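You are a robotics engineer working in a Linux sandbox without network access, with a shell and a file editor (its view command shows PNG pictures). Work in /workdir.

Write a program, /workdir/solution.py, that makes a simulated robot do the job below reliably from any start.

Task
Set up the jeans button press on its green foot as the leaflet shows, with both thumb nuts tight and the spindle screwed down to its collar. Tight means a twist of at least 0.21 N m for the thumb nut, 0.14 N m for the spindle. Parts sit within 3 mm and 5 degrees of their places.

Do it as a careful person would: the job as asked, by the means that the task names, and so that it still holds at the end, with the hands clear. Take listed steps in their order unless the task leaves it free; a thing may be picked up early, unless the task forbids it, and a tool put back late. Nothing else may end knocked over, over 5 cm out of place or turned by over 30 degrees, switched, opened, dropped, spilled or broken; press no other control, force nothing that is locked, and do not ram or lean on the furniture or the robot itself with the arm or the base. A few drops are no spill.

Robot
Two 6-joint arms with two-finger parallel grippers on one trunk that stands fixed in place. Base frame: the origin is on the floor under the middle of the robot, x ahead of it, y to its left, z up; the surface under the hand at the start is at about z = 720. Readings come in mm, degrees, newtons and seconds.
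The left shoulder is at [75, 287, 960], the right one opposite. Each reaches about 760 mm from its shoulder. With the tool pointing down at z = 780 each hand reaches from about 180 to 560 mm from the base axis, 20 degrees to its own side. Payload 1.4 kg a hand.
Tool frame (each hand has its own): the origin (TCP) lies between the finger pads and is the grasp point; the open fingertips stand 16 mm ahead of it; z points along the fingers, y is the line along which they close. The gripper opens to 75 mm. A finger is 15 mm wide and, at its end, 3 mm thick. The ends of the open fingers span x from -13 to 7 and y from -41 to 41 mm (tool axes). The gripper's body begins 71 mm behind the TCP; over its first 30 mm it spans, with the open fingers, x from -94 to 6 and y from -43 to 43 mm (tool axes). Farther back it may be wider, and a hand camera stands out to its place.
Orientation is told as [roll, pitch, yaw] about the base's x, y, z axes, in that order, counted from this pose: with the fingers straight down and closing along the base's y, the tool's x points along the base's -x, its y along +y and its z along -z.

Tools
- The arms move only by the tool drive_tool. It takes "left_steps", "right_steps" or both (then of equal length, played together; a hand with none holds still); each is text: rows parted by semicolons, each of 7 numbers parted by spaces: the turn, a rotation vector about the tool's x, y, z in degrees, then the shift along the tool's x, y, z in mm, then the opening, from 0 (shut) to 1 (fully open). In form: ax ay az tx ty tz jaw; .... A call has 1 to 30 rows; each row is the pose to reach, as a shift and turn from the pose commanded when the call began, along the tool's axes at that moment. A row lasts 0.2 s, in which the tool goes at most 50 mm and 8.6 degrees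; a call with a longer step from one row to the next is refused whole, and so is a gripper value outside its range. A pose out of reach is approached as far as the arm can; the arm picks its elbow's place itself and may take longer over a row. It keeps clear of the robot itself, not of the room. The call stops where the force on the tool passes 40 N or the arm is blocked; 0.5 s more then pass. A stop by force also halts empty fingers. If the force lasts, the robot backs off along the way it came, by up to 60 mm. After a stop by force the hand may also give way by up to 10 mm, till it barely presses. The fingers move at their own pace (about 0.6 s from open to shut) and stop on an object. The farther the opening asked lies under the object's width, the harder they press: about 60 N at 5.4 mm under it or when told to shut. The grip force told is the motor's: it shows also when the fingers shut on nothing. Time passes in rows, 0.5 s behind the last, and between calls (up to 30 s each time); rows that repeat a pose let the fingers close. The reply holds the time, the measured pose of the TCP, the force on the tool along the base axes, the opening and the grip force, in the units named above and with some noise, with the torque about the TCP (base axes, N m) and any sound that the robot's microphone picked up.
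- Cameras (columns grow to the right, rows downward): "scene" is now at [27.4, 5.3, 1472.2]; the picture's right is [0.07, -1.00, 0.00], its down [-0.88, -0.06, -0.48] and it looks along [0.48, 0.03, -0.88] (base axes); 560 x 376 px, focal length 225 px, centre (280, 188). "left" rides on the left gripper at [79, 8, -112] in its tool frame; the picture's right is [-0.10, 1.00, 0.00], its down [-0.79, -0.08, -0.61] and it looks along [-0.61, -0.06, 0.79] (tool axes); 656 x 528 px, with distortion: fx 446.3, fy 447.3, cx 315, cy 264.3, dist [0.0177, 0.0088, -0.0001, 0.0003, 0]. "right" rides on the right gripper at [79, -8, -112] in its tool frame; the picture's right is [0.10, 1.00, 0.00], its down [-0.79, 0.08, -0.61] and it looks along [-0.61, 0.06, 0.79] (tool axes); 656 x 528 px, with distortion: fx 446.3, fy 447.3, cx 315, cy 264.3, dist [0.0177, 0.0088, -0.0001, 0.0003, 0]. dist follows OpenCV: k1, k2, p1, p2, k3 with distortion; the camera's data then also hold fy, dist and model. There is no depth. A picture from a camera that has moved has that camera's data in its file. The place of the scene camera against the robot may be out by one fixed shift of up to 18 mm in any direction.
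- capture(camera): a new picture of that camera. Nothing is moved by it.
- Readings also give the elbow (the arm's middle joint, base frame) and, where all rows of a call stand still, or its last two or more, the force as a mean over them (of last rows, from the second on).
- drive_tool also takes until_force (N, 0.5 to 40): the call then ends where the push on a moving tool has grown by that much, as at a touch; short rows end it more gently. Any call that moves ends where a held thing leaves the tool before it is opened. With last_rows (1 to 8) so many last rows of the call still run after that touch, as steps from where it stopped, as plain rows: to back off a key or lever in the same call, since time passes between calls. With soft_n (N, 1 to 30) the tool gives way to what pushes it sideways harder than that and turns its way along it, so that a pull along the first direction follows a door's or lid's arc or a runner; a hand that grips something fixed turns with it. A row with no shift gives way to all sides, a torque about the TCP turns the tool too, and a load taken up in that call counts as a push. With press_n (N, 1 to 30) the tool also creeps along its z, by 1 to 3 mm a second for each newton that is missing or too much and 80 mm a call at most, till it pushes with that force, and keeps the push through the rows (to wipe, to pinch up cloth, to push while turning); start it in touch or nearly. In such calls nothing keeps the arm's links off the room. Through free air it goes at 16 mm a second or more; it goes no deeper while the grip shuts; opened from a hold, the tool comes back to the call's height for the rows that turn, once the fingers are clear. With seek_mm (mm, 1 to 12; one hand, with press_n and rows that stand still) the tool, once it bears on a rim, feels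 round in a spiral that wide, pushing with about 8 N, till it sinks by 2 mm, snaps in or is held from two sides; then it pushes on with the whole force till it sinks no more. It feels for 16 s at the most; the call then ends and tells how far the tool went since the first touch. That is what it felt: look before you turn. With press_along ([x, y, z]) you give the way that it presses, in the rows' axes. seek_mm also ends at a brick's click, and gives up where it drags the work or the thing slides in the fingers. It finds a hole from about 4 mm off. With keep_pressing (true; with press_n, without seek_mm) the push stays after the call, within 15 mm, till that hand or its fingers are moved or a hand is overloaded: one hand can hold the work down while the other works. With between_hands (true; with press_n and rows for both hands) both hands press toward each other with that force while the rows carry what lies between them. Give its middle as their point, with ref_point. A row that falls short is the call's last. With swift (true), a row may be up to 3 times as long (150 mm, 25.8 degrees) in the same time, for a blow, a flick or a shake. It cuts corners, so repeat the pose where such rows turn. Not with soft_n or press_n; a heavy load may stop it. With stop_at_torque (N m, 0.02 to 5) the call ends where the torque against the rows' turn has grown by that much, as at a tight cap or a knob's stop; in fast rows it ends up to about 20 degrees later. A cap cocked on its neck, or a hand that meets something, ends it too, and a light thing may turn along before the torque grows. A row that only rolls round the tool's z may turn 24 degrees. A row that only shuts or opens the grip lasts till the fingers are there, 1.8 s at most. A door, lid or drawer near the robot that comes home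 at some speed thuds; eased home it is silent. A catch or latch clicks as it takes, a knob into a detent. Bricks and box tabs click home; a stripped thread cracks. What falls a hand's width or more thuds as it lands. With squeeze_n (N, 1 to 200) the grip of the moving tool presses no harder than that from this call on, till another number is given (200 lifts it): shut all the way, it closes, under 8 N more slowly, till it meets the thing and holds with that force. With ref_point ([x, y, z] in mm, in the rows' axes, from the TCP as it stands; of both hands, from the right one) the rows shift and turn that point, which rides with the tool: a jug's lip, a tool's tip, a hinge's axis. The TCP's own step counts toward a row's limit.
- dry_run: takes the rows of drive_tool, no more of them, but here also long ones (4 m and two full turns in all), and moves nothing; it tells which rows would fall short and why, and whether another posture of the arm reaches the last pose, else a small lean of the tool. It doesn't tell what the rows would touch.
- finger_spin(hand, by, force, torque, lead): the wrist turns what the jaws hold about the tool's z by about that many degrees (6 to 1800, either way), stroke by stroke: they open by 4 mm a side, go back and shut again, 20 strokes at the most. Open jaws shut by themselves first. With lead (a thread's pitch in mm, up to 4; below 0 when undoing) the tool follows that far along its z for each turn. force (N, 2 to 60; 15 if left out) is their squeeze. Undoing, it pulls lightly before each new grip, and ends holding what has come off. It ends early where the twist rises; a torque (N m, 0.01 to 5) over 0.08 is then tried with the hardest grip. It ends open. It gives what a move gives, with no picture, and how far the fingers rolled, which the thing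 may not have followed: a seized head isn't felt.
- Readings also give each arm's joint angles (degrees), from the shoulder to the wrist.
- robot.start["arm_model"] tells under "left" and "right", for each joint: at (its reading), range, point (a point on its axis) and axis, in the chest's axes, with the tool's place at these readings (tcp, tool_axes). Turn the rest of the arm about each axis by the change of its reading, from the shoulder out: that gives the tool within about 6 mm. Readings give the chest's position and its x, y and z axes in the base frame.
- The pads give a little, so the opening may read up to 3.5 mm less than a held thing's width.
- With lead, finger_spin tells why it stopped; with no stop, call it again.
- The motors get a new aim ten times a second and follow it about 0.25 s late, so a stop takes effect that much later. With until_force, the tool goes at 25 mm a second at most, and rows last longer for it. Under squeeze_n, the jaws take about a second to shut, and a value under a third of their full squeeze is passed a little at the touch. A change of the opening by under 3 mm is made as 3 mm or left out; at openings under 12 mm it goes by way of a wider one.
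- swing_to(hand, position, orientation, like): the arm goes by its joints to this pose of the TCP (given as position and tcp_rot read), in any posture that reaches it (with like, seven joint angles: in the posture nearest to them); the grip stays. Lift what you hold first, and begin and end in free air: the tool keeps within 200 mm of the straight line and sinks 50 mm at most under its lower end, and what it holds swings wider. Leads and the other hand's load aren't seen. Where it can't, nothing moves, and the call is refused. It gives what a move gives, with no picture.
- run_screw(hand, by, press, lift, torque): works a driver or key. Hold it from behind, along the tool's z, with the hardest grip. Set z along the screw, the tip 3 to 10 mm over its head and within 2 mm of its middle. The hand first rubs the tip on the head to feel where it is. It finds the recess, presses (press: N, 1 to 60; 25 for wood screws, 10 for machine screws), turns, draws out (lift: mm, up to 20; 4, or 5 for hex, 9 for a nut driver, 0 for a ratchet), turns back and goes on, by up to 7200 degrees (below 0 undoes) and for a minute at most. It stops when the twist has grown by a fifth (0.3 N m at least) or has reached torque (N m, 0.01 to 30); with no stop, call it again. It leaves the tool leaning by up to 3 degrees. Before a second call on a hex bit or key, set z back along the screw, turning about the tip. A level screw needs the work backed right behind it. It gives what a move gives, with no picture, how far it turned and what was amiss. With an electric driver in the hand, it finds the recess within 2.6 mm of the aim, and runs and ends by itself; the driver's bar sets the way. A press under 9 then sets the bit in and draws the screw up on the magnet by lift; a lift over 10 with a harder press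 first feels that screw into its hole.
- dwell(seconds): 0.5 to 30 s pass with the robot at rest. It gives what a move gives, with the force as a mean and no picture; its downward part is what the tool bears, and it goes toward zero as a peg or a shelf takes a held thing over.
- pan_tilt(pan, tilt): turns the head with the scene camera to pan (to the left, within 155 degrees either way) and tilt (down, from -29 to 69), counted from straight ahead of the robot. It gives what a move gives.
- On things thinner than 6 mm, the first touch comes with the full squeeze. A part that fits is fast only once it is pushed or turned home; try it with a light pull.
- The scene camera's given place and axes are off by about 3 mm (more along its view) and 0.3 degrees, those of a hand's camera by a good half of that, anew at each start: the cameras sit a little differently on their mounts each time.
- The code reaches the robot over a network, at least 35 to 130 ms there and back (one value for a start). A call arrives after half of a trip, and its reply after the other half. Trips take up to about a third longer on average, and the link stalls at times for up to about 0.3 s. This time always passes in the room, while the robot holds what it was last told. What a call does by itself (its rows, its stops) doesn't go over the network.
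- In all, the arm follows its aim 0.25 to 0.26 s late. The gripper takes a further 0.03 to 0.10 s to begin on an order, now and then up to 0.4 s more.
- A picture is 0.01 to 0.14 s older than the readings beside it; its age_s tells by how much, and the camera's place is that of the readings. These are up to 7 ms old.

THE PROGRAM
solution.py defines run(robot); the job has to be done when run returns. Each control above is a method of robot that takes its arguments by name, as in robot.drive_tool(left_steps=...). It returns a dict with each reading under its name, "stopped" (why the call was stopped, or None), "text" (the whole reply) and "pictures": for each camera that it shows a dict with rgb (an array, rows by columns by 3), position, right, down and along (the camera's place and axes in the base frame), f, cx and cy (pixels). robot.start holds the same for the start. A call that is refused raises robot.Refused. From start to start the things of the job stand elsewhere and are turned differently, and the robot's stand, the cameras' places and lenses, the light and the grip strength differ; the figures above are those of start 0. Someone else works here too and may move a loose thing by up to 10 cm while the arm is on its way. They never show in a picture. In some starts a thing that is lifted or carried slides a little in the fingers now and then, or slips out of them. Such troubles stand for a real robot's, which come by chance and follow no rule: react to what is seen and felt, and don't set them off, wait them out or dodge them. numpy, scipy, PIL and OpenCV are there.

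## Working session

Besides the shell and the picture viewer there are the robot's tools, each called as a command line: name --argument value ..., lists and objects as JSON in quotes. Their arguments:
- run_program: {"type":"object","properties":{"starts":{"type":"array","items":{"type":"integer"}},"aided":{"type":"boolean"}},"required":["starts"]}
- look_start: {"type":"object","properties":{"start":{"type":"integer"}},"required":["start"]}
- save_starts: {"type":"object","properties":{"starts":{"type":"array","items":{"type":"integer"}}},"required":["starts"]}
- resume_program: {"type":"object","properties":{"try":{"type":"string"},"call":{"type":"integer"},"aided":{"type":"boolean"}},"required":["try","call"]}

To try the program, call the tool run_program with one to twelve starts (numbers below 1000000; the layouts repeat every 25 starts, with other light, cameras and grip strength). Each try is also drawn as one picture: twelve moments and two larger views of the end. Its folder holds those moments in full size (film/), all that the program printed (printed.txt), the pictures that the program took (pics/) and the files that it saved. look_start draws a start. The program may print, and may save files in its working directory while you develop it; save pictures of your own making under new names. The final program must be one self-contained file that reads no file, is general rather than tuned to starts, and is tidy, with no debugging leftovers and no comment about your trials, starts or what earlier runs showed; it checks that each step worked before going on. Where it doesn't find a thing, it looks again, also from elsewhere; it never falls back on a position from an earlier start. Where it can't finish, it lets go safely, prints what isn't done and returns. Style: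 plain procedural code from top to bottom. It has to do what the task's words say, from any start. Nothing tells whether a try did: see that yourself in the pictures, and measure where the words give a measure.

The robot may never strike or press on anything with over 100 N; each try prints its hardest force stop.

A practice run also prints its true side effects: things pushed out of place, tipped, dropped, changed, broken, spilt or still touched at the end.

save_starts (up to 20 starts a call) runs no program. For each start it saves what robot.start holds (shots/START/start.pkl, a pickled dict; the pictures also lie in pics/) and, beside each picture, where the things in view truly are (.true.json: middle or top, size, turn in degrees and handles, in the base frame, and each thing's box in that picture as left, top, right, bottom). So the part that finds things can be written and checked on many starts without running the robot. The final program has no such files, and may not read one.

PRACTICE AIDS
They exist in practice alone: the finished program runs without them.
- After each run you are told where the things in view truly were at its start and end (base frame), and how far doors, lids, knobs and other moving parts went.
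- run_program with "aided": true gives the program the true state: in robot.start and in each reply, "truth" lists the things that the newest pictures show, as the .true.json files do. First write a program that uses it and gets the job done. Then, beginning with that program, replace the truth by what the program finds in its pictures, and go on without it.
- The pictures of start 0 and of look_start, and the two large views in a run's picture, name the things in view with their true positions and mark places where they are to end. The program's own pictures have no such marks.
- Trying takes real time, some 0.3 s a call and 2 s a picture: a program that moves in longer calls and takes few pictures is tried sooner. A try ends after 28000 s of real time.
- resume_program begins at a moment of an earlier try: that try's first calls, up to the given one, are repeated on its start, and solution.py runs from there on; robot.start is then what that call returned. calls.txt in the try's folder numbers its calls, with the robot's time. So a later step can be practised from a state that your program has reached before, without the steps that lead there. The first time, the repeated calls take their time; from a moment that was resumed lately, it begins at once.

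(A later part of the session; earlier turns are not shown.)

run_program --starts '[120,201,210,224,122,107,109,111]' --aided true

```text
start 120: the program ran to its end; ended at 1313 s after 814 calls; force stops 0; side effects: none; picture: runs/054_start120/film.png
truly, at the start (base frame, mm): cup die middle [651.0, -124.0, 756.0], turned -68.0 degrees; punch plate middle [668.0, 276.0, 743.0], turned -55.0 degrees; bridge middle [429.0, 257.0, 733.0], turned -163.0 degrees; spring sleeve middle [428.0, 118.0, 738.0], turned -118.0 degrees; spring sleeve middle [361.0, 329.0, 738.0], turned 70.0 degrees; thumb nut middle [450.0, -50.0, 728.0], turned -122.0 degrees; thumb nut middle [518.0, -103.0, 728.0], turned -105.0 degrees; spindle middle [684.0, -203.0, 765.0], turned -68.0 degrees; clamp nut middle [507.0, -650.0, 869.0], turned -90.0 degrees; grader lid middle [507.0, -650.0, 844.0], turned -90.0 degrees; scrap tray middle [517.0, -425.0, 737.0], turned -90.0 degrees; red sieve middle [507.0, -650.0, 822.0], turned -90.0 degrees; cracked sieve middle [507.0, -650.0, 801.0], turned -90.0 degrees; blue sieve middle [507.0, -650.0, 780.0], turned -90.0 degrees; green sieve middle [507.0, -650.0, 759.0], turned -90.0 degrees; grader base middle [507.0, -650.0, 795.0], turned -90.0 degrees
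truly, at the end (base frame, mm): cup die middle [517.0, 49.0, 742.0], turned -79.0 degrees; punch plate middle [518.0, 50.0, 779.0], turned -90.0 degrees; bridge middle [517.0, 49.0, 825.0], turned 91.0 degrees; spring sleeve middle [517.0, -2.0, 760.0], turned -139.0 degrees; thumb nut middle [517.0, 102.0, 838.0], turned -91.0 degrees; thumb nut middle [517.0, -2.0, 838.0], turned -64.0 degrees; spindle middle [517.0, 49.0, 835.0], turned -20.0 degrees; scrap tray middle [517.0, -425.0, 737.0], turned -90.0 degrees; clamp nut middle [507.0, -650.0, 869.0], turned -90.0 degrees
The sleeve: it is not where it was seen.
The press is set up.

start 201: the program ran to its end; ended at 1352 s after 803 calls; force stops 0; side effects: none; picture: runs/054_start201/film.png
truly, at the start (base frame, mm): cup die middle [566.0, -103.0, 756.0], turned -106.0 degrees; punch plate middle [549.0, 328.0, 743.0], turned -84.0 degrees; bridge middle [343.0, 193.0, 733.0], turned 101.0 degrees; spring sleeve middle [374.0, 60.0, 738.0], turned -5.0 degrees; thumb nut middle [379.0, -48.0, 728.0], turned -180.0 degrees; thumb nut middle [561.0, 151.0, 728.0], turned 73.0 degrees; spindle middle [542.0, -184.0, 765.0], turned -106.0 degrees; die block middle [554.0, -146.0, 738.0], turned -106.0 degrees; plate rest middle [549.0, 328.0, 731.0], turned -84.0 degrees
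truly, at the end (base frame, mm): cup die middle [467.0, 100.0, 742.0], turned -71.0 degrees; punch plate middle [467.0, 99.0, 779.0], turned -90.0 degrees; bridge middle [467.0, 100.0, 825.0], turned 90.0 degrees; spring sleeve middle [468.0, 151.0, 760.0], turned 160.0 degrees; spring sleeve middle [468.0, 48.0, 760.0], turned -14.0 degrees; thumb nut middle [467.0, 48.0, 838.0], turned -119.0 degrees; thumb nut middle [467.0, 152.0, 838.0], turned -167.0 degrees; spindle middle [467.0, 100.0, 835.0], turned -78.0 degrees; clamp nut middle [457.0, -600.0, 869.0], turned -90.0 degrees; grader lid middle [457.0, -600.0, 844.0], turned -90.0 degrees; scrap tray middle [467.0, -375.0, 737.0], turned -90.0 degrees; red sieve middle [457.0, -600.0, 822.0], turned -90.0 degrees; cracked sieve middle [457.0, -600.0, 801.0], turned -90.0 degrees; plate rest middle [548.0, 328.0, 731.0], turned -84.0 degrees; blue sieve middle [457.0, -600.0, 780.0], turned -90.0 degrees
The sleeve: it is not where it was seen.
The press is set up.

start 210: the program ran to its end; ended at 1395 s after 818 calls; force stops 0; side effects: none; picture: runs/054_start210/film.png
truly, at the start (base frame, mm): cup die middle [477.0, -129.0, 756.0], turned -62.0 degrees; punch plate middle [663.0, 233.0, 743.0], turned -73.0 degrees; bridge middle [406.0, 205.0, 733.0], turned 104.0 degrees; spring sleeve middle [440.0, 6.0, 738.0], turned -71.0 degrees; spring sleeve middle [522.0, 267.0, 738.0], turned -87.0 degrees; thumb nut middle [613.0, -82.0, 728.0], turned -149.0 degrees; thumb nut middle [560.0, -292.0, 728.0], turned 20.0 degrees; spindle middle [517.0, -204.0, 765.0], turned -62.0 degrees; grader lid middle [507.0, -650.0, 844.0], turned -90.0 degrees; red sieve middle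 [507.0, -650.0, 822.0], turned -90.0 degrees; cracked sieve middle [507.0, -650.0, 801.0], turned -90.0 degrees; scrap tray middle [517.0, -425.0, 737.0], turned -90.0 degrees; blue sieve middle [507.0, -650.0, 780.0], turned -90.0 degrees; green sieve middle [507.0, -650.0, 759.0], turned -90.0 degrees; grader base middle [507.0, -650.0, 795.0], turned -90.0 degrees; die block middle [498.0, -169.0, 738.0], turned -62.0 degrees
truly, at the end (base frame, mm): cup die middle [517.0, 50.0, 742.0], turned -21.0 degrees; punch plate middle [518.0, 50.0, 779.0], turned -90.0 degrees; bridge middle [518.0, 49.0, 825.0], turned 90.0 degrees; spring sleeve middle [517.0, -3.0, 760.0], turned -78.0 degrees; thumb nut middle [517.0, -2.0, 838.0], turned -95.0 degrees; thumb nut middle [517.0, 102.0, 838.0], turned 79.0 degrees; spindle middle [518.0, 49.0, 835.0], turned -19.0 degrees; clamp nut middle [507.0, -650.0, 869.0], turned -90.0 degrees; scrap tray middle [517.0, -425.0, 737.0], turned -90.0 degrees; die block middle [496.0, -167.0, 738.0], turned -62.0 degrees; grader lid middle [507.0, -650.0, 844.0], turned -90.0 degrees
The press is set up.

start 224: the program ran to its end; ended at 1462 s after 787 calls; force stops 0; side effects: none; picture: runs/054_start224/film.png
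truly, at the start (base frame, mm): cup die middle [371.0, -341.0, 756.0], turned -133.0 degrees; punch plate middle [752.0, -54.0, 743.0], turned -172.0 degrees; bridge middle [451.0, 99.0, 733.0], turned -158.0 degrees; spring sleeve middle [756.0, 102.0, 738.0], turned 6.0 degrees; spring sleeve middle [624.0, -82.0, 738.0], turned -149.0 degrees; thumb nut middle [364.0, -91.0, 728.0], turned -78.0 degrees; thumb nut middle [493.0, -236.0, 728.0], turned 40.0 degrees; spindle middle [313.0, -404.0, 765.0], turned -133.0 degrees; die block middle [340.0, -374.0, 738.0], turned -133.0 degrees; scrap tray middle [136.0, -454.0, 737.0], turned -135.0 degrees; leaflet middle [633.0, -374.0, 853.0], turned -141.0 degrees
truly, at the end (base frame, mm): cup die middle [472.0, -118.0, 742.0], turned 156.0 degrees; punch plate middle [472.0, -118.0, 779.0], turned -135.0 degrees; bridge middle [472.0, -117.0, 825.0], turned -135.0 degrees; spring sleeve middle [509.0, -81.0, 760.0], turned -45.0 degrees; spring sleeve middle [435.0, -155.0, 760.0], turned -144.0 degrees; thumb nut middle [508.0, -81.0, 838.0], turned -58.0 degrees; thumb nut middle [435.0, -155.0, 838.0], turned 110.0 degrees; spindle middle [228.0, -324.0, 761.0], turned -81.0 degrees; die block middle [340.0, -374.0, 738.0], turned -133.0 degrees; scrap tray middle [136.0, -454.0, 737.0], turned -135.0 degrees; leaflet middle [633.0, -374.0, 853.0], turned -141.0 degrees
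The spindle: the right hand was stopped: stopped in row 9 (right hand): the held thing left the tool; the commanded pose is now the measured one.
The spindle: no hand can take it to its place.
The spindle: no hand can take it to its place.
The spindle: no hand can take it to its place.
The spindle: no hand can take it to its place.
The spindle: no hand can take it to its place.
The spindle: no hand can take it to its place.
The spindle: no hand can take it to its place.
The spindle: no hand can take it to its place.
The spindle: no hand can take it to its place.
The spindle: no hand can take it to its place.
The spindle: no hand can take it to its place.
Stopped, as the spindle does not get to its place. Not done: spindle.

start 122: the program ran to its end; ended at 1215 s after 748 calls; force stops 0; side effects: none; picture: runs/054_start122/film.png
truly, at the start (base frame, mm): cup die middle [453.0, -130.0, 756.0], turned -128.0 degrees; punch plate middle [407.0, 225.0, 743.0], turned -120.0 degrees; bridge middle [551.0, 30.0, 733.0], turned 66.0 degrees; spring sleeve middle [539.0, 205.0, 738.0], turned -119.0 degrees; spring sleeve middle [327.0, 16.0, 738.0], turned 18.0 degrees; thumb nut middle [447.0, -281.0, 728.0], turned -8.0 degrees; thumb nut middle [268.0, 43.0, 728.0], turned 69.0 degrees; spindle middle [401.0, -197.0, 765.0], turned -128.0 degrees; die block middle [426.0, -165.0, 738.0], turned -128.0 degrees; plate rest middle [407.0, 225.0, 731.0], turned -120.0 degrees; scrap tray middle [417.0, -425.0, 737.0], turned -90.0 degrees
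truly, at the end (base frame, mm): cup die middle [417.0, 50.0, 742.0], turned -150.0 degrees; punch plate middle [417.0, 49.0, 779.0], turned 90.0 degrees; bridge middle [417.0, 49.0, 825.0], turned -90.0 degrees; spring sleeve middle [417.0, 102.0, 760.0], turned -139.0 degrees; spring sleeve middle [417.0, -2.0, 760.0], turned 5.0 degrees; thumb nut middle [417.0, -2.0, 838.0], turned 68.0 degrees; thumb nut middle [417.0, 102.0, 838.0], turned 135.0 degrees; spindle middle [417.0, 49.0, 835.0], turned -70.0 degrees; scrap tray middle [417.0, -425.0, 737.0], turned -90.0 degrees; clamp nut middle [407.0, -650.0, 869.0], turned -90.0 degrees; plate rest middle [407.0, 225.0, 731.0], turned -120.0 degrees; die block middle [426.0, -165.0, 738.0], turned -128.0 degrees; grader lid middle [407.0, -650.0, 844.0], turned -90.0 degrees; red sieve middle [407.0, -650.0, 822.0], turned -90.0 degrees; cracked sieve middle [407.0, -650.0, 801.0], turned -90.0 degrees
The bridge: it is not where it was seen.
The press is set up.

start 107: the program ran to its end; ended at 1222 s after 744 calls; force stops 0; side effects: none; picture: runs/054_start107/film.png
truly, at the start (base frame, mm): cup die middle [542.0, -54.0, 756.0], turned -111.0 degrees; punch plate middle [448.0, 249.0, 743.0], turned -70.0 degrees; bridge middle [296.0, 318.0, 733.0], turned 114.0 degrees; spring sleeve middle [491.0, 357.0, 738.0], turned -73.0 degrees; spring sleeve middle [527.0, 167.0, 738.0], turned -37.0 degrees; thumb nut middle [412.0, -292.0, 728.0], turned -154.0 degrees; thumb nut middle [517.0, 57.0, 728.0], turned -39.0 degrees; spindle middle [511.0, -133.0, 765.0], turned -111.0 degrees; plate rest middle [448.0, 249.0, 731.0], turned -70.0 degrees; die block middle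 [525.0, -96.0, 738.0], turned -111.0 degrees
truly, at the end (base frame, mm): cup die middle [417.0, 50.0, 742.0], turned -127.0 degrees; punch plate middle [416.0, 50.0, 779.0], turned -90.0 degrees; bridge middle [418.0, 50.0, 825.0], turned 90.0 degrees; spring sleeve middle [417.0, -1.0, 760.0], turned -122.0 degrees; spring sleeve middle [417.0, 102.0, 760.0], turned -48.0 degrees; thumb nut middle [417.0, -2.0, 838.0], turned -110.0 degrees; thumb nut middle [417.0, 102.0, 838.0], turned 38.0 degrees; spindle middle [418.0, 50.0, 835.0], turned -80.0 degrees; scrap tray middle [417.0, -425.0, 737.0], turned -90.0 degrees; clamp nut middle [407.0, -650.0, 869.0], turned -90.0 degrees; plate rest middle [449.0, 249.0, 731.0], turned -70.0 degrees; grader lid middle [407.0, -650.0, 844.0], turned -90.0 degrees; red sieve middle [407.0, -650.0, 822.0], turned -90.0 degrees; cracked sieve middle [407.0, -650.0, 801.0], turned -90.0 degrees
The press is set up.

start 109: the program ran to its end; ended at 1407 s after 857 calls; force stops 0; side effects: none; picture: runs/054_start109/film.png
truly, at the start (base frame, mm): cup die middle [452.0, -185.0, 756.0], turned -64.0 degrees; punch plate middle [545.0, 285.0, 743.0], turned -78.0 degrees; bridge middle [427.0, 284.0, 733.0], turned 101.0 degrees; spring sleeve middle [387.0, 176.0, 738.0], turned 168.0 degrees; spring sleeve middle [430.0, 88.0, 738.0], turned -33.0 degrees; thumb nut middle [660.0, 60.0, 728.0], turned 2.0 degrees; thumb nut middle [402.0, -104.0, 728.0], turned -100.0 degrees; spindle middle [489.0, -261.0, 765.0], turned -64.0 degrees; die block middle [472.0, -225.0, 738.0], turned -64.0 degrees; plate rest middle [545.0, 285.0, 731.0], turned -78.0 degrees
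truly, at the end (base frame, mm): cup die middle [517.0, 50.0, 742.0], turned -10.0 degrees; punch plate middle [517.0, 50.0, 779.0], turned -90.0 degrees; bridge middle [517.0, 50.0, 825.0], turned 90.0 degrees; spring sleeve middle [517.0, -2.0, 760.0], turned 138.0 degrees; thumb nut middle [517.0, 102.0, 838.0], turned 75.0 degrees; thumb nut middle [517.0, -2.0, 838.0], turned -70.0 degrees; spindle middle [517.0, 50.0, 835.0], turned -20.0 degrees; die block middle [470.0, -224.0, 738.0], turned -64.0 degrees; scrap tray middle [517.0, -425.0, 737.0], turned -90.0 degrees; plate rest middle [544.0, 285.0, 731.0], turned -78.0 degrees; grader lid middle [507.0, -650.0, 844.0], turned -90.0 degrees
The sleeve: the left hand was stopped: stopped in row 9 (left hand): the held thing left the tool; the commanded pose is now the measured one.
The press is set up.

start 111: the program ran to its end; ended at 1346 s after 812 calls; force stops 0; side effects: none; picture: runs/054_start111/film.png
truly, at the start (base frame, mm): cup die middle [617.0, -48.0, 756.0], turned -102.0 degrees; punch plate middle [508.0, 297.0, 743.0], turned -82.0 degrees; bridge middle [499.0, 466.0, 733.0], turned 142.0 degrees; spring sleeve middle [383.0, 277.0, 738.0], turned 153.0 degrees; spring sleeve middle [406.0, 341.0, 738.0], turned 178.0 degrees; thumb nut middle [427.0, -7.0, 728.0], turned -168.0 degrees; thumb nut middle [391.0, -126.0, 728.0], turned 149.0 degrees; spindle middle [600.0, -131.0, 765.0], turned -102.0 degrees; plate rest middle [508.0, 297.0, 731.0], turned -82.0 degrees; die block middle [608.0, -92.0, 738.0], turned -102.0 degrees
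truly, at the end (base frame, mm): cup die middle [517.0, 100.0, 742.0], turned -70.0 degrees; punch plate middle [518.0, 100.0, 779.0], turned -90.0 degrees; bridge middle [517.0, 99.0, 825.0], turned 91.0 degrees; spring sleeve middle [517.0, 152.0, 760.0], turned 130.0 degrees; spring sleeve middle [518.0, 48.0, 760.0], turned 138.0 degrees; thumb nut middle [517.0, 48.0, 838.0], turned -122.0 degrees; thumb nut middle [517.0, 152.0, 838.0], turned -154.0 degrees; spindle middle [517.0, 99.0, 835.0], turned -80.0 degrees; clamp nut middle [507.0, -600.0, 869.0], turned -90.0 degrees; grader lid middle [507.0, -600.0, 844.0], turned -90.0 degrees; scrap tray middle [517.0, -375.0, 737.0], turned -90.0 degrees; plate rest middle [509.0, 297.0, 731.0], turned -82.0 degrees; red sieve middle [507.0, -600.0, 822.0], turned -90.0 degrees; cracked sieve middle [507.0, -600.0, 801.0], turned -90.0 degrees
The sleeve: it is not where it was seen.
The press is set up.
```

```bash
cd /workdir && cp final_051.py solution.py; awk '/FITTED nut/{n++} n==2' runs/054_start224/debug.txt | cut -c1-250 | head -32; cat src/g_plan.py
```

```text
[602 1013] FITTED nut 0
[604 1017] survey rest 0.96 [751. -52.] block 0.93 [ 338. -372.]
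[604 1017] plan {'name': 'spindle', 'hand': 'right', 'tilt': 25, 'ease': 0.83, 'seat_yaw': 385.57, 'yaw': -72.0} [46, 22, 60, 0.0, 0.0, 5.0]
[608 1024]   near 0.85 [(0.81, 250), (0.81, 250)] [ 343.7 -376.8  718.3] [ 0.3  7.4 -1.7  0.3 -0.3  0.4]
[608 1024]   near 0.92 [(0.72, 88), (0.72, 88)] [ 317.1 -406.1  767.6] [-0.1 -0.1  0.1  0.  -0.  -0. ]
[611 1027]   near 0.88 [(0.8, 163), (0.8, 164)] [ 342.3 -379.1  718.2] [ 2.7  0.5 -0.1  0.  -0.7 -0.8]
[611 1027]   near 0.93 [(0.69, 91), (0.69, 91)] [ 315.8 -407.9  767.6] [ 0.   0.3 -0.3  0.  -0.   0.3]
[613 1031]     down 0 [-0.5 -0.2 -0.8] 0.36
[614 1033]   gripped 42.6 53.1 [ 0.4 -0.4  1.   0.4  0.   0.3]
[615 1036]   STOP stopped in row 9 (right hand): the held thing left the tool; the commanded pose is now the measured one right joints allow a turn about the tool's z of: [60.0, -190.0] | stopped in row 9 (right hand): the held thing left the tool; t
[615 1036] TROUBLE spindle the right hand was stopped: stopped in row 9 (right hand): the held thing left the tool; the commanded pose is now the measured one [([313.0, -404.0, 765.0], -133.0, 0)]
[622 1044] survey rest 0.96 [751. -52.] block 0.92 [ 337. -372.]
[626 1052]   any spindle [ 318.3 -404.9  720. ] [(np.float64(0.97), 115, 10), (np.float64(0.93), 115, 10), (np.float64(0.88), 114, 22), (np.float64(0.87), 115, 21)]
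[629 1059]   any spindle [ 364.2 -342.5  769. ] [(np.float64(0.86), 104, 2), (np.float64(0.84), 2, 0), (np.float64(0.83), 107, 11), (np.float64(0.82), 2, 0)]
[632 1068]   any spindle [ 221.9 -317.2  735. ] [(np.float64(1.54), 179, -1), (np.float64(1.54), 179, -1), (np.float64(1.53), 179, -1), (np.float64(1.52), 179, 3)]
[635 1073]   any spindle [ 230.5 -327.3  727.1] [(np.float64(1.52), 179, 0), (np.float64(1.52), 179, 0), (np.float64(1.51), 179, 0), (np.float64(1.4), 179, 7)]
[635 1073]   best 3.06 [ 230.4 -326.8  727.7] lean 178.77 low 719.67 TRUE [([228.0, -324.0, 761.0], -81.0, 180)]
[635 1073] TROUBLE spindle no hand can take it to its place [([228.0, -324.0, 761.0], -81.0, 180)]
[637 1082] survey rest 0.96 [756. -52.] block 0.92 [ 338. -372.]
[641 1089]   any spindle [ 318.3 -404.9  720. ] [(np.float64(0.97), 115, 9), (np.float64(0.94), 115, 9), (np.float64(0.93), 115, 19), (np.float64(0.88), 114, 22)]
[644 1097]   any spindle [ 364.3 -342.5  769. ] [(np.float64(0.84), 177, 22), (np.float64(0.84), 2, -1), (np.float64(0.84), 2, -1), (np.float64(0.82), 4, 0)]
[647 1105]   any spindle [ 222.  -317.1  735. ] [(np.float64(1.53), 179, -1), (np.float64(1.52), 179, -1), (np.float64(1.52), 179, -1), (np.float64(1.52), 179, 3)]
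[650 1110]   any spindle [ 230.3 -327.3  727.1] [(np.float64(1.55), 179, 1), (np.float64(1.55), 179, 1), (np.float64(1.54), 179, 1), (np.float64(1.45), 179, 6)]
[650 1110]   best 3.09 [ 230.1 -326.3  728.7] lean 179.03 low 720.79 TRUE [([228.0, -324.0, 761.0], -81.0, 180)]
[650 1110] TROUBLE spindle no hand can take it to its place [([228.0, -324.0, 761.0], -81.0, 180)]
[652 1119] survey rest 0.96 [751. -52.] block 0.92 [ 337. -372.]
[656 1126]   any spindle [ 318.3 -404.9  720. ] [(np.float64(0.95), 115, 9), (np.float64(0.83), 78, 24), (np.float64(0.82), 115, 20), (np.float64(0.81), 108, 23)]
[659 1133]   any spindle [ 364.2 -342.7  769. ] [(np.float64(0.85), 105, 27), (np.float64(0.84), 107, 12), (np.float64(0.84), 2, 0), (np.float64(0.83), 110, 9)]
[662 1142]   any spindle [ 221.7 -316.9  735. ] [(np.float64(1.54), 179, -1), (np.float64(1.54), 179, -1), (np.float64(1.53), 179, -1), (np.float64(1.47), 179, 4)]
[665 1148]   any spindle [ 230.2 -327.4  727.2] [(np.float64(1.52), 179, 0), (np.float64(1.51), 179, 0), (np.float64(1.51), 179, 0), (np.float64(1.44), 179, 6)]
[665 1148]   best 3.05 [ 230.3 -326.5  728.4] lean 178.84 low 720.38 TRUE [([228.0, -324.0, 761.0], -81.0, 180)]
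[665 1148] TROUBLE spindle no hand can take it to its place [([228.0, -324.0, 761.0], -81.0, 180)]


# ---------------------------------------------------------------- choosing a grip

# below: how far the part hangs under its origin. pin: how much of that goes into a hole.
# period: the turn after which it looks the same (0: any). rims: the heights over its seat at which it has to
# find a hole or a post. leans: those at which it may come to rest after a fall. pitch: of its thread.
# tight: the twist that it needs, in N m. squeeze, turning: the grip for carrying and for turning it, in N.
# step: the turn between readings of the twist.
PARTS = {
    'die': dict(below=13, pin=13, period=0, squeeze=200, mass=0.08, rims=(12.5,), colour='black',
                leans=(0, 90, 30, 65, 180)),
    'sleeve': dict(below=0, pin=0, period=0, squeeze=15, mass=0.02, rims=(98, 70), colour='red', leans=(0, 90)),
    'plate': dict(below=12, pin=0, period=180, squeeze=200, mass=0.5, rims=(62, 33.5), colour='steel',
                  leans=(0, 60, 90, 180)),
    'bridge': dict(below=0, pin=0, period=180, squeeze=200, mass=0.55, rims=(29,), colour='green', leans=(0, 90, 180)),
    'nut': dict(below=0, pin=0, period=0, squeeze=30, mass=0.07, rims=(11,), colour='brass', leans=(0, 90, 60, 180),
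                pitch=1.25, tight=0.21, turning=45, step=30),
    'spindle': dict(below=45, pin=45, period=60, squeeze=200, mass=0.12, rims=(45,), colour='black',
                    leans=(0, 77, 107, 180), pitch=1.5, tight=0.14, turning=9, step=15),
}


def grip(name, width, tip, period=0, shift=0.0, roll=0.0):
    """A way to hold a part: its width there, the fingertips' height over its origin, the turn after which the
    grip fits again, how far it lies toward the part's near end and how far the tool leans sideways."""
    return dict(name=name, width=width, tip=tip, period=period, shift=shift, roll=roll, release=5 + abs(roll) / 2)


GRIPS = {g['name']: g for g in (grip('die', 28, 3), grip('sleeve', 26, 23), grip('plate', 32, 0, 180),
                                grip('bridge', 32, 4, 180), grip('nut', 28, 5.5), grip('spindle', 46, 22, 60))}
# These serve for a part that lies too far or too cramped for the usual grip.
OTHER_GRIPS = [grip('bridge', 28, 19), grip('plate', 32, 0, 180, shift=48), grip('plate', 32, 0, 180, shift=57),
               grip('plate', 35, 1.5, 180, roll=24), grip('plate', 35, 1.5, 180, roll=-24),
               grip('sleeve', 26, 28, shift=3), grip('sleeve', 26, 2), grip('nut', 28, 8.5, shift=3)]
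# With these a long part is taken that lies on its back or its side.
TURNING_GRIPS = [grip(name, width, tip, 180, shift, roll) for shift in (45, -45) for name, width, tip, roll in (
    ('plate', 32, 2, 180), ('plate', 14, 9, 90), ('plate', 14, 9, -90),
    ('bridge', 32, 4, 180), ('bridge', 18, 11, 90), ('bridge', 18, 11, -90))]
THREAD = 8.0   # the height over their seats at which the nuts and the spindle meet their threads
PAD_MIDDLE = np.array([0.0, 0.0, 8.0])
PAD_OVER_TIP = 8.6
SPARE_GAP = 18.0
MEETING = np.array([420.0, 0.0, TABLE + 320])
TILTS, FAR_TILTS = [*range(5, 56, 5)], [58, 60, 62]


def is_long(name):
    return PARTS[name]['period'] == 180


def gripper_points(gap):
    """Points on the surface of the fingers, the body, the wrist and the camera, in the tool's frame."""
    if gap not in STATE['clouds']:
        points = []
        for z in np.linspace(16, -58, 22):
            back = np.interp(-z, [-16, -13.5, 5, 26, 42, 55], [-4, -7, -22, -40, -60, -94])
            front = np.interp(-z, [-16, -12], [4, 7])
            thick = np.interp(-z, [-16, -2, 15, 22, 36, 58], [3, 4.7, 8, 11, 18, 28])
            for x in np.linspace(back, front, int((front - back) / 5) + 2):
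                across = np.linspace(0, thick, int(thick / 5) + 2 if x in (back, front) else 2)
                points += [(x, side * (gap / 2 + y), z) for side in (-1, 1) for y in across]
        points += [(x, y, -58) for x in np.arange(-94, 8, 6) for y in np.arange(-gap / 2, gap / 2, 6)]
        points += [(x, y, z) for z in (-71, -85, -101) for x in np.linspace(-94, 6, 15)
                   for y in np.linspace(-43, 43, 13) if x in (-94, 6) or abs(y) == 43]
        points += [(-44 + 36 * np.cos(a), 36 * np.sin(a), z)
                   for z in range(-110, -210, -12) for a in np.arange(0, 6.2, 0.3)]
        points += [(x, y, -108) for x in range(0, 66, 7) for y in (-16, -8, 0, 8, 16)]
        points += [(86 + 10 * a - 7 * b, y, -121 + 7.6 * a + 9 * b)
                   for a, b in product((-1, 0, 1), repeat=2) for y in range(-21, 22, 7)]
        STATE['clouds'][gap] = np.array(points, float)
    return STATE['clouds'][gap]


def distance_to(points, things):
    return np.min([beside(apply(inv(place), points), p) for model, place in things for p in model], axis=0)


def clearance(T, gap, things):
    """The least distance between the gripper at T and the things, or the table beyond the fingertips."""
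    local = gripper_points(round(gap))
    points = apply(T, local)
    low = np.maximum(distance('thing', points), points[:, 2] - TABLE - 45)
    least = min(points[local[:, 2] < -40, 2].min() - TABLE - 4, low.min(), distance('tall', points).min() - 8)
    for model, place in things:
        top = place[2, 3] + max(p['z'][1] for p in model)
        near = points[(points[:, 2] < top + 12) & (np.hypot(*(points[:, :2] - place[:2, 3]).T) < 130)]
        if len(near):
            near = apply(inv(place), near)
            for p in model:
                if p['kind'] != 'hole':
                    least = min(least, np.maximum(beside(near, p), near[:, 2] - p['z'][1]).min())
    return least


def grip_pose(how, place, yaw, tilt):
    """The tool's pose that holds the part at place. The tilt counts from the part's axis."""
    R, middle = aim(0, tilt), np.mean(MODELS[how['name']][0]['z'])
    T = pose(R, [-how['shift'], 0, how['tip'] + PAD_OVER_TIP - middle] - R @ PAD_MIDDLE)
    along, across = about(2, yaw).T[:2] @ place[:3, :3]
    turned = 180 * (along[0] < 0) if how['period'] == 180 else np.degrees(np.arctan2(-across[0], across[1]))
    T = place @ flat(z=middle, yaw=turned) @ pose(about(0, how['roll']), 0) @ T
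    if lean_of(place) > 20:
        tips = lowest(how['name'], place) + (8.5 if lean_of(place) < 160 else 2)
        T[2, 3] += max(0, tips + PAD_OVER_TIP - apply(T, PAD_MIDDLE)[2])
    return T


def grip_yaws(how, place):
    """The tool's yaws at which the grip fits the part. A round part that lies is held across its axis."""
    if how['period'] == 180 or (20 < lean_of(place) < 160 and not is_long(how['name'])):
        x, y, _ = place[:3, 0 if is_long(how['name']) else 2]
        return np.degrees(np.arctan2(y, x)) + np.array([0, 180])
    return yaw_of(place) + np.arange(0, 360, how['period'] or 10)


def points_down(T):
    return T[2, 2] < -0.45 and abs(T[2, 1]) < 0.6


def ease(hand, T, rise, gap, things):
    """Rates a tool pose, with the way up from it: 0 where it can't be used, 1 where all is roomy."""
    spare = min(room(hand, T), room(hand, flat(z=rise) @ T)) if points_down(T) else 0
    if spare <= 0:
        return 0.0
    free = clearance(T, gap, things) + STATE['nearer']
    return float(ramp(spare, -8, 24) * ramp(free, 0.5, 4) * ramp(free, -20, 8))


def badly_seen(hand, T, place):
    """Whether a part at place glares into the hand's camera, which is straight over it, or a post hides it."""
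    ray = apply(inv(foot_place()), np.linspace(place[:3, 3], apply(T, STATE['mount'][hand][:3, 3]), 20))
    if abs(place[2, 2]) > 0.9 and ray[-1, 2] - ray[0, 2] > 0.9 * np.linalg.norm(ray[-1] - ray[0]):
        return True
    ray = ray[(ray[:, 2] < STUD_TOP) & (np.hypot(*(ray - ray[0])[:, :2].T) > 25)]
    return bool((np.hypot(np.abs(ray[:, 0]) - POST_X, ray[:, 1]) < 17).any())


def best_yaw(hand, how, place, tilt, rise, spare_gap, things):
    """The easiest way to hold a part at place with this tilt: (ease, yaw)."""
    rated = []
    for yaw in grip_yaws(how, place):
        off = abs(wrap(yaw - heading(hand, place[:3, 3])))
        T = grip_pose(how, place, yaw, tilt)
        rating = ease(hand, T, rise, how['width'] + spare_gap, things) if off < 135 else 0
        if rating and not how['period'] and badly_seen(hand, T, place):
            rating *= 0.3
        rated.append((rating * (1 - off / 600), yaw))
    return max(rated)


def stroke_range(hand, how, place, tilt, rise, things):
    """The widest range of yaws through which the hand can turn a part at place: (from, to), clockwise."""
    best, start = (0, 0), None
    for yaw in heading(hand, place[:3, 3]) + np.arange(110, -111, -10):
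        if ease(hand, grip_pose(how, place, yaw, tilt), rise, how['width'] + 14, things) < 0.4:
            start = None
        else:
            start = yaw if start is None else start
            best = max(best, (start, yaw), key=lambda r: r[0] - r[1])
    return best


def grips_for(name, tilts=TILTS, usual=15, job='take', grips=(*GRIPS.values(), *OTHER_GRIPS)):
    """Each grip for a part, with each hand and tilt. The usual grip and tilt rate best, unless they have failed."""
    ways = []
    for how, hand, tilt in product(grips, SIDE, tilts):
        if how['name'] == name:
            failures = sum(hand == plan['hand'] and abs(tilt - plan['tilt']) < 10 for plan in STATE['tried'][job])
            rating = (1 if how is GRIPS[name] else 0.35) * 0.7 ** failures / (1 + ((abs(tilt) - usual) / 40) ** 2)
            ways.append(dict(name=name, how=how, hand=hand, tilt=tilt, ease=rating))
    return ways


def ways_to_seat(name, seat):
    """The grips with which the part can be put on its seat, with their ease and the tool's yaw there."""
    rise, things, seat, ways = PARTS[name]['rims'][0] + 15, press_things() + loose_things(), foot_place() @ seat, []
    for way in grips_for(name):
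        how, hand, tilt = way['how'], way['hand'], way['tilt']
        if name == 'nut':
            yaw, last = stroke_range(hand, how, seat, tilt, rise, things)
            rating = float(ramp(yaw - last, 30, 130) * ramp(yaw - last, -900, 220))
        elif how is GRIPS[name] or name == 'plate':
            free = dict(how, period=0) if name == 'spindle' else how
            rating, yaw = best_yaw(hand, free, flat(z=3) @ seat, tilt, rise, how['release'], things)
        else:
            continue
        if rating:
            ways.append(dict(way, ease=way['ease'] * rating, seat_yaw=yaw))
    return ways


def plan_grip(place, ways):
    """The best of these ways for a part that lies at place, with the tool's yaw there. None if there is none."""
    things = press_things() + loose_things(but=place)
    best = dict(ease=0.0)
    for way in sorted(ways, key=lambda way: -way['ease']):
        if way['ease'] > best['ease']:
            rise = PARTS[way['name']]['below'] + 25
            rating, yaw = best_yaw(way['hand'], way['how'], place, way['tilt'], rise, SPARE_GAP, things)
            if rating * way['ease'] > best['ease']:
                best = dict(way, ease=rating * way['ease'], yaw=yaw)
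    return best if best['ease'] else None


def free_spots(name, hand):
    """Points on the table with room around them for this part, those within easy reach of both hands first."""
    need = 105 if PARTS[name]['period'] else 65
    spots = np.array([(x, y, TABLE) for x in range(290, 560, 30) for y in range(-420, 421, 30)], float)
    spare = np.minimum(distance('edge', spots), distance_to(spots, press_things() + loose_things()))
    cost = np.hypot(spots[:, 0] - 360, spots[:, 1] / 2) + 6 * np.maximum(need - spare, 0)
    suits = (spare > need - 30) & (np.hypot(*(spots - arm_base(hand))[:, :2].T) < 520)
    return [spots[i] for i in np.argsort(cost) if suits[i]][:24:3]


def plan_down(plan, T, lean, onward):
    """For a part that the tool holds at T: a pose of the tool that puts it on the table at about this lean,
    where one of the onward ways (if any are given) can take it. None if there is none."""
    name, hand, held = plan['name'], plan['hand'], plan['held']
    things, across = press_things() + loose_things(but=T @ held), about(2, yaw_of(T))[:, 1]
    tipped = [pose(turn(angle * across), 0) @ T for angle in sorted(range(-100, 101, 5), key=abs)]
    tipped = [U for U in tipped if abs(lean_of(U @ held) - lean) < 12]
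    tipped.sort(key=lambda U: abs(lean_of(U @ held) - lean) // 2)
    for U in filter(points_down, tipped):
        for spot, swing in product(free_spots(name, hand), (0, -30, 30, -60, 60, -90, 90, -120, 120)):
            R = about(2, heading(hand, spot) + swing - yaw_of(U))
            down = resting_on(name, R @ (U @ held)[:3, :3], spot) @ inv(held)
            if ease(hand, flat(z=-4) @ down, 40, plan['how']['width'] + SPARE_GAP, things) > 0.45:
                then = plan_grip(resting_on(name, R @ (tipped[0] @ held)[:3, :3], spot), onward)
                if not onward or (then and then['ease'] > 0.1):
                    return down
    return None


def usable(place, ways):
    """Those of the ways that can take a part at place, the best first."""
    return sorted(filter(None, (plan_grip(place, [way]) for way in ways)), key=lambda plan: -plan['ease'])


def plan_relay(place, ways, goals):
    """One of the ways, with a pose that puts the part down again for the first goal that can be met.
    A goal is a lean and the onward ways. None if there is none."""
    for (lean, onward), plan in product(goals, usable(place, ways)):
        T = grip_pose(plan['how'], place, plan['yaw'], plan['tilt'])
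        down = plan_down(dict(plan, held=inv(T) @ place), T, lean, onward)
        if down is not None:
            return dict(plan, down=down, ease=0.01 * plan['ease'])
    return None


def hands_apart(A, B, gaps):
    """The least distance between two grippers with these poses and openings."""
    return KDTree(apply(A, gripper_points(gaps[0]))).query(apply(B, gripper_points(gaps[1])))[0].min()


def meeting_place(hands):
    """The part's pose in the air with which both hands, given with their poses on the part, hold it most easily."""
    middle, half = (JOINT_HIGH + JOINT_LOW) / 2, (JOINT_HIGH - JOINT_LOW) / 2

    def cramp(x, start):
        angles = [joints(hand, start @ twist(x) @ T @ flat(z=-35)) for hand, T in hands]
        return np.r_[np.ravel((np.array(angles) - middle) / half) ** 3, x[:3] / 250]

    starts = [pose(R, MEETING) for R in Rotation.create_group('I').as_matrix()]
    start = min(starts, key=lambda start: np.linalg.norm(cramp(np.zeros(6), start)))
    return start @ twist(least_squares(cramp, np.zeros(6), args=(start,), ftol=0.01).x)


def plan_meeting(plan, held, ways):
    """One of the ways in which the other hand can take the held part over, with the part's pose in the air."""
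    takers = [way for way in ways if way['hand'] != plan['hand'] and not way['how']['roll']]
    for way, yaw in product(sorted(takers, key=lambda way: -way['ease']), (0, 180)):
        giver, taker = inv(held), grip_pose(way['how'], flat(), yaw, way['tilt'])
        gaps = [round(p['how']['width'] + SPARE_GAP) for p in (plan, way)]
        backs = (0, 0), (0, 30), (30, 0), (0, 70), (70, 0)
        if all(hands_apart(giver @ flat(z=-a), taker @ flat(z=-b), gaps) > 9 for a, b in backs):
            hands = [(plan['hand'], giver), (way['hand'], taker)]
            place = meeting_place(hands)
            poses = [(hand, place @ T @ flat(z=-back)) for (hand, T), back in product(hands, (0, 70))]
            if all(room(hand, T) > 10 and SIDE[hand] * apply(T, -WRIST_TO_TCP)[1] > 60 and T[2, 3] > TABLE + 240
                   for hand, T in poses):
                return dict(way, held=inv(taker), meeting=place)
    return None


def plan_turn_over(name, place, ways):
    """A way to take a long part that lies on its back or side, and to pass it to the other hand the right way up."""
    grips = grips_for(name, grips=TURNING_GRIPS)
    givers = [giver for giver in grips if any(way['hand'] != giver['hand'] for way in ways)]
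    for plan in usable(place, givers)[:12]:
        onward = plan_meeting(plan, inv(grip_pose(plan['how'], place, plan['yaw'], plan['tilt'])) @ place, ways)
        if onward:
            return dict(plan, onward=onward)
    return plan_relay(place, grips, [(lean_of(place), givers)])


def plan_take(name, place, ways):
    """The best way to take a part at place. One that lies badly is first put down upright where one of the ways can
    take it, or else on its side and ready to be raised."""
    lean, stands = lean_of(place), name != 'spindle'
    if lean > 45 and is_long(name):
        return plan_turn_over(name, place, ways)
    direct = plan_grip(place, ways) if lean < 45 or not stands else None
    lying = (PARTS[name]['leans'][1], grips_for(name, range(-40, 51, 5)) if stands else ways)
    if direct or lean < 20 or is_long(name):
        return direct or plan_relay(place, grips_for(name, TILTS + FAR_TILTS), [(0, ways) if stands else lying])
    return plan_relay(place, grips_for(name, range(-175, 181, 5), lean), [(0, ways)] * stands + [lying])


def viewpoint(hand, point, yaw, tilt, z):
    """A tool pose at height z from which the camera sees point just beyond the fingertips."""
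    R = aim(yaw, tilt)
    seat = STATE['mount'][hand]
    ray, eye = R @ seat[:3, :3] @ [0, -0.22, 1], R @ seat[:3, 3]
    return pose(R, point - eye + ray * (z + eye[2] - point[2]) / ray[2])


def best_viewpoint(hand, point, yaw, tilt, z):
    """The viewpoint within reach that is nearest to this yaw and tilt."""
    ahead = heading(hand, point)
    options = [(abs(wrap(y - yaw)) + 2 * abs(t - tilt), y, t) for y in [yaw, *(ahead + np.arange(-90, 91, 15))]
               for t in range(0, 45, 5)]
    for _, y, t in sorted(options):
        T = viewpoint(hand, point, y, t, z)
        if room(hand, T) > 8 and clearance(T, FULL_GAP, []) > 12:
            return T
    return None
```

View /workdir/runs/054_start224/film.png

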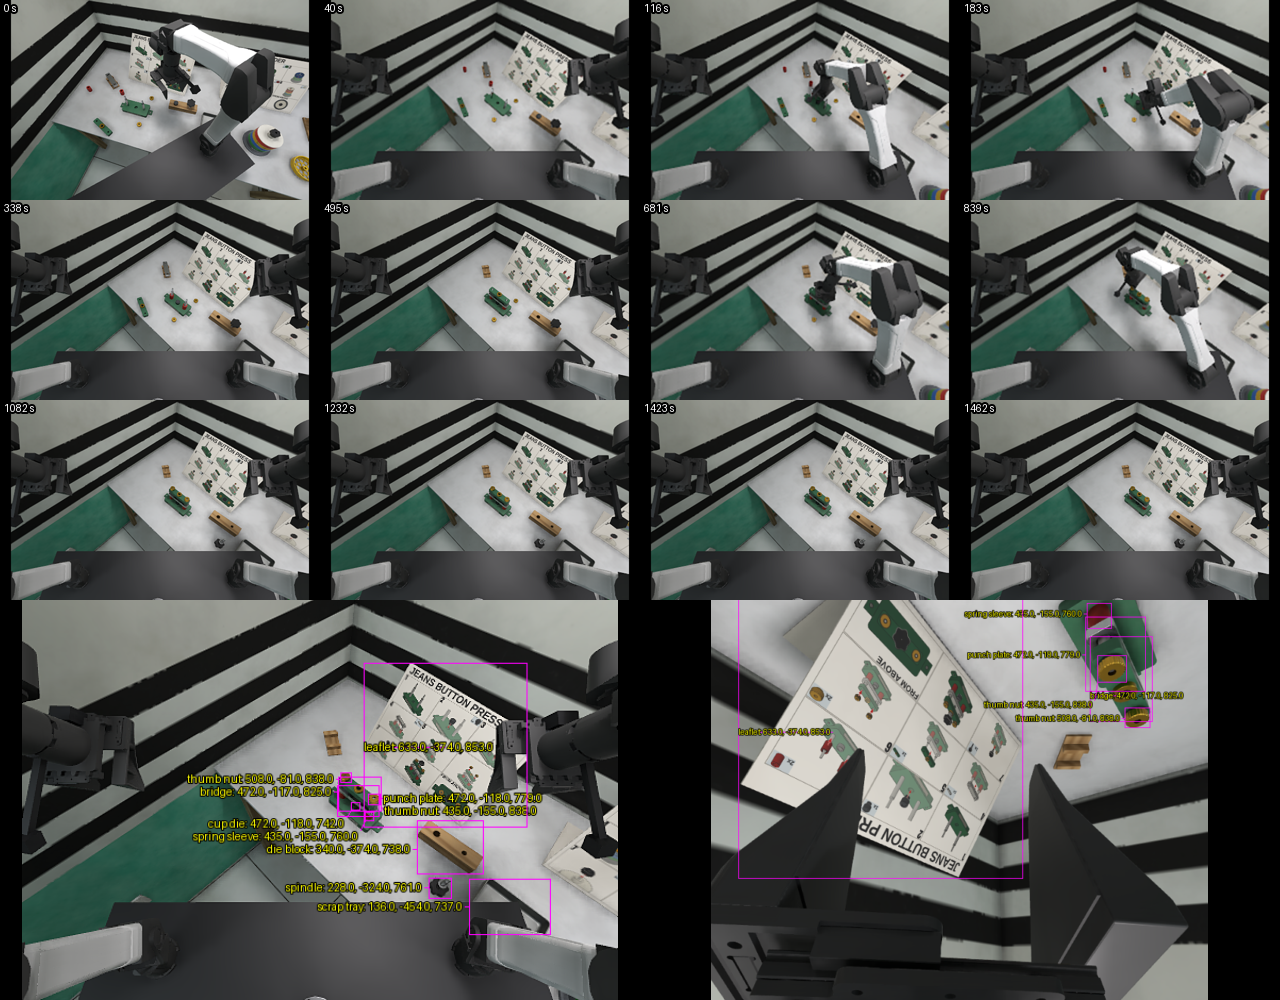

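```bash
cd /workdir && sed -n 1,45p t_lay.py | cut -c1-220; grep -n "^def room" -B22 -A14 dev.py | cut -c1-170; grep -n "'spindle'" -A4 src/b_models.py | cut -c1-200
```

```text
from t_plan import *
for s in range(25):
    th,g=layout(s); F=foot_of(s); y=yaw_of(F); 
    F=F@flat(yaw=-90 if wrap(y-90,180)==wrap(y-90,360) or True else 90)
    if F[0,0]<0: F=F@flat(yaw=180)
    out='%2d foot %s %3.0f'%(s,F[:2,3].round(),yaw_of(F))
    for n in ('cup die','spindle','punch plate','bridge','spring sleeve','thumb nut'):
        for T in g(n):
            L=inv(F)@T; h=min(SIDE,key=lambda h:np.hypot(*(T[:3,3]-arm_base(h))[:2]))
            out+=' %s(%d,%d%s|%d)'%(n.split()[-1][:2],L[0,3],L[1,3],',%d'%wrap(yaw_of(L),180) if n in('punch plate','bridge','spindle') else '',np.hypot(*(T[:3,3]-arm_base(h))[:2]))
    print(out)
129-    q0 = np.degrees(np.arctan2(wrist[1], wrist[0]))
130-    M = about(2, -q0) @ T[:3, :3] @ DOWN
131-    pitch = np.arctan2(M[0, 2], M[2, 2])
132-    out = np.hypot(wrist[0], wrist[1]) + WRIST_LINK * np.sin(pitch) - 20
133-    up = wrist[2] + WRIST_LINK * np.cos(pitch)
134-    length = np.linalg.norm(FOREARM)
135-    bend = np.arccos(np.clip((out ** 2 + up ** 2 - UPPER_ARM ** 2 - length ** 2) / (2 * UPPER_ARM * length), -1, 1))
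136-    q1 = np.arctan2(out, up) - np.arctan2(length * np.sin(bend), UPPER_ARM + length * np.cos(bend))
137-    q2 = bend + np.arctan2(FOREARM[2], FOREARM[0])
138-    roll = np.arcsin(np.clip(-M[1, 2], -1, 1))
139-    return np.r_[q0, np.degrees([q1, q2, pitch + np.pi - q1 - q2, roll, np.arctan2(M[1, 0], M[1, 1])])]
140-
141-
142-def off_body(hand, T):
143-    """How far the hand stays from the robot's platform, mast and shoulder at this true tool pose."""
144-    read = chain(hand, joints(hand, T) - STATE['errors'][OFFSETS[hand]])[0]
145-    x, y, z = apply(read, HAND_BALLS[:, :3]).T
146-    platform = np.linalg.norm(np.maximum([x - 155, np.abs(y) - 420, z - 856], 0), axis=0)
147-    shoulder = np.linalg.norm(np.maximum([np.hypot(x - 63, np.abs(y) - 300) - 47, z - 1018], 0), axis=0)
148-    return (np.min([platform, shoulder, np.hypot(x, y) - 70], axis=0) - HAND_BALLS[:, 3]).min()
149-
150-
151:def room(hand, T):
152-    """What the arm has to spare at a true tool pose: degrees in its tightest joint, mm of reach or to the body."""
153-    q = joints(hand, T) - STATE['errors'][OFFSETS[hand]]
154-    if joints(hand, T)[2] < 15:
155-        return -20.0
156-    reach = 129 * (np.cos(np.radians(JOINT_LOW[2] - 14)) - np.cos(np.radians(q[2] - 14)))
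157-    return min((q - JOINT_LOW).min(), (JOINT_HIGH - q).min(), reach, off_body(hand, T) - 6)
158-
159-
160-# ---------------------------------------------------------------- shapes of the parts
161-
162-def prism(x, half_x, half_y, radius, z0, z1, colour, kind='solid', lobes=0.0):
163-    """An upright prism with rounded corners. Its kind is 'solid', 'hole', 'cover' (edges unused)
164-    or 'under' (in the shadow, with edges unused, while the part is upright)."""
165-    core = np.array([half_x - radius, half_y - radius], float)
56:    'spindle': [rod(0, 5.9, -45, 0, 'steel'), rod(0, 10.85, 0, 5, 'steel'), rod(0, 6.9, 5, 22.5, 'steel'),
57-                rod(0, 24.35, 22.5, 37.6, 'black', lobes=4.1)],
58-    'block': [prism(0, 84.8, 24.8, 3.9, 0.5, 35.7, 'wood')],
59-    'rest': [prism(0, 59.8, 24.8, 1, 0.3, 5.2, 'wood')]
60-            + [prism(s * 30, 5.8, 22.6, 1, 5.2, 21.8, 'wood') for s in (-1, 1)],
--
62:MODELS['spindle'] = moved(MODELS['spindle'], 0, 0, 30)
63-POST = moved(MODELS['foot'][4::2], -POST_X, 0)
64-# The parts that wait in a holder, and their places in it.
65:HOLDERS = {'die': ('block', flat(DIE_X, 0, BLOCK_TOP)), 'spindle': ('block', flat(SPINDLE_X, 0, COLLAR_Z)),
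66-           'plate': ('rest', flat(z=REST_TOP))}
67-
68-# Top and side colours, in a picture where the table is 170.
69-PAINT = {'green': ((58, 104, 76), (40, 76, 54)), 'red': ((140, 42, 42), (112, 26, 26)),
```

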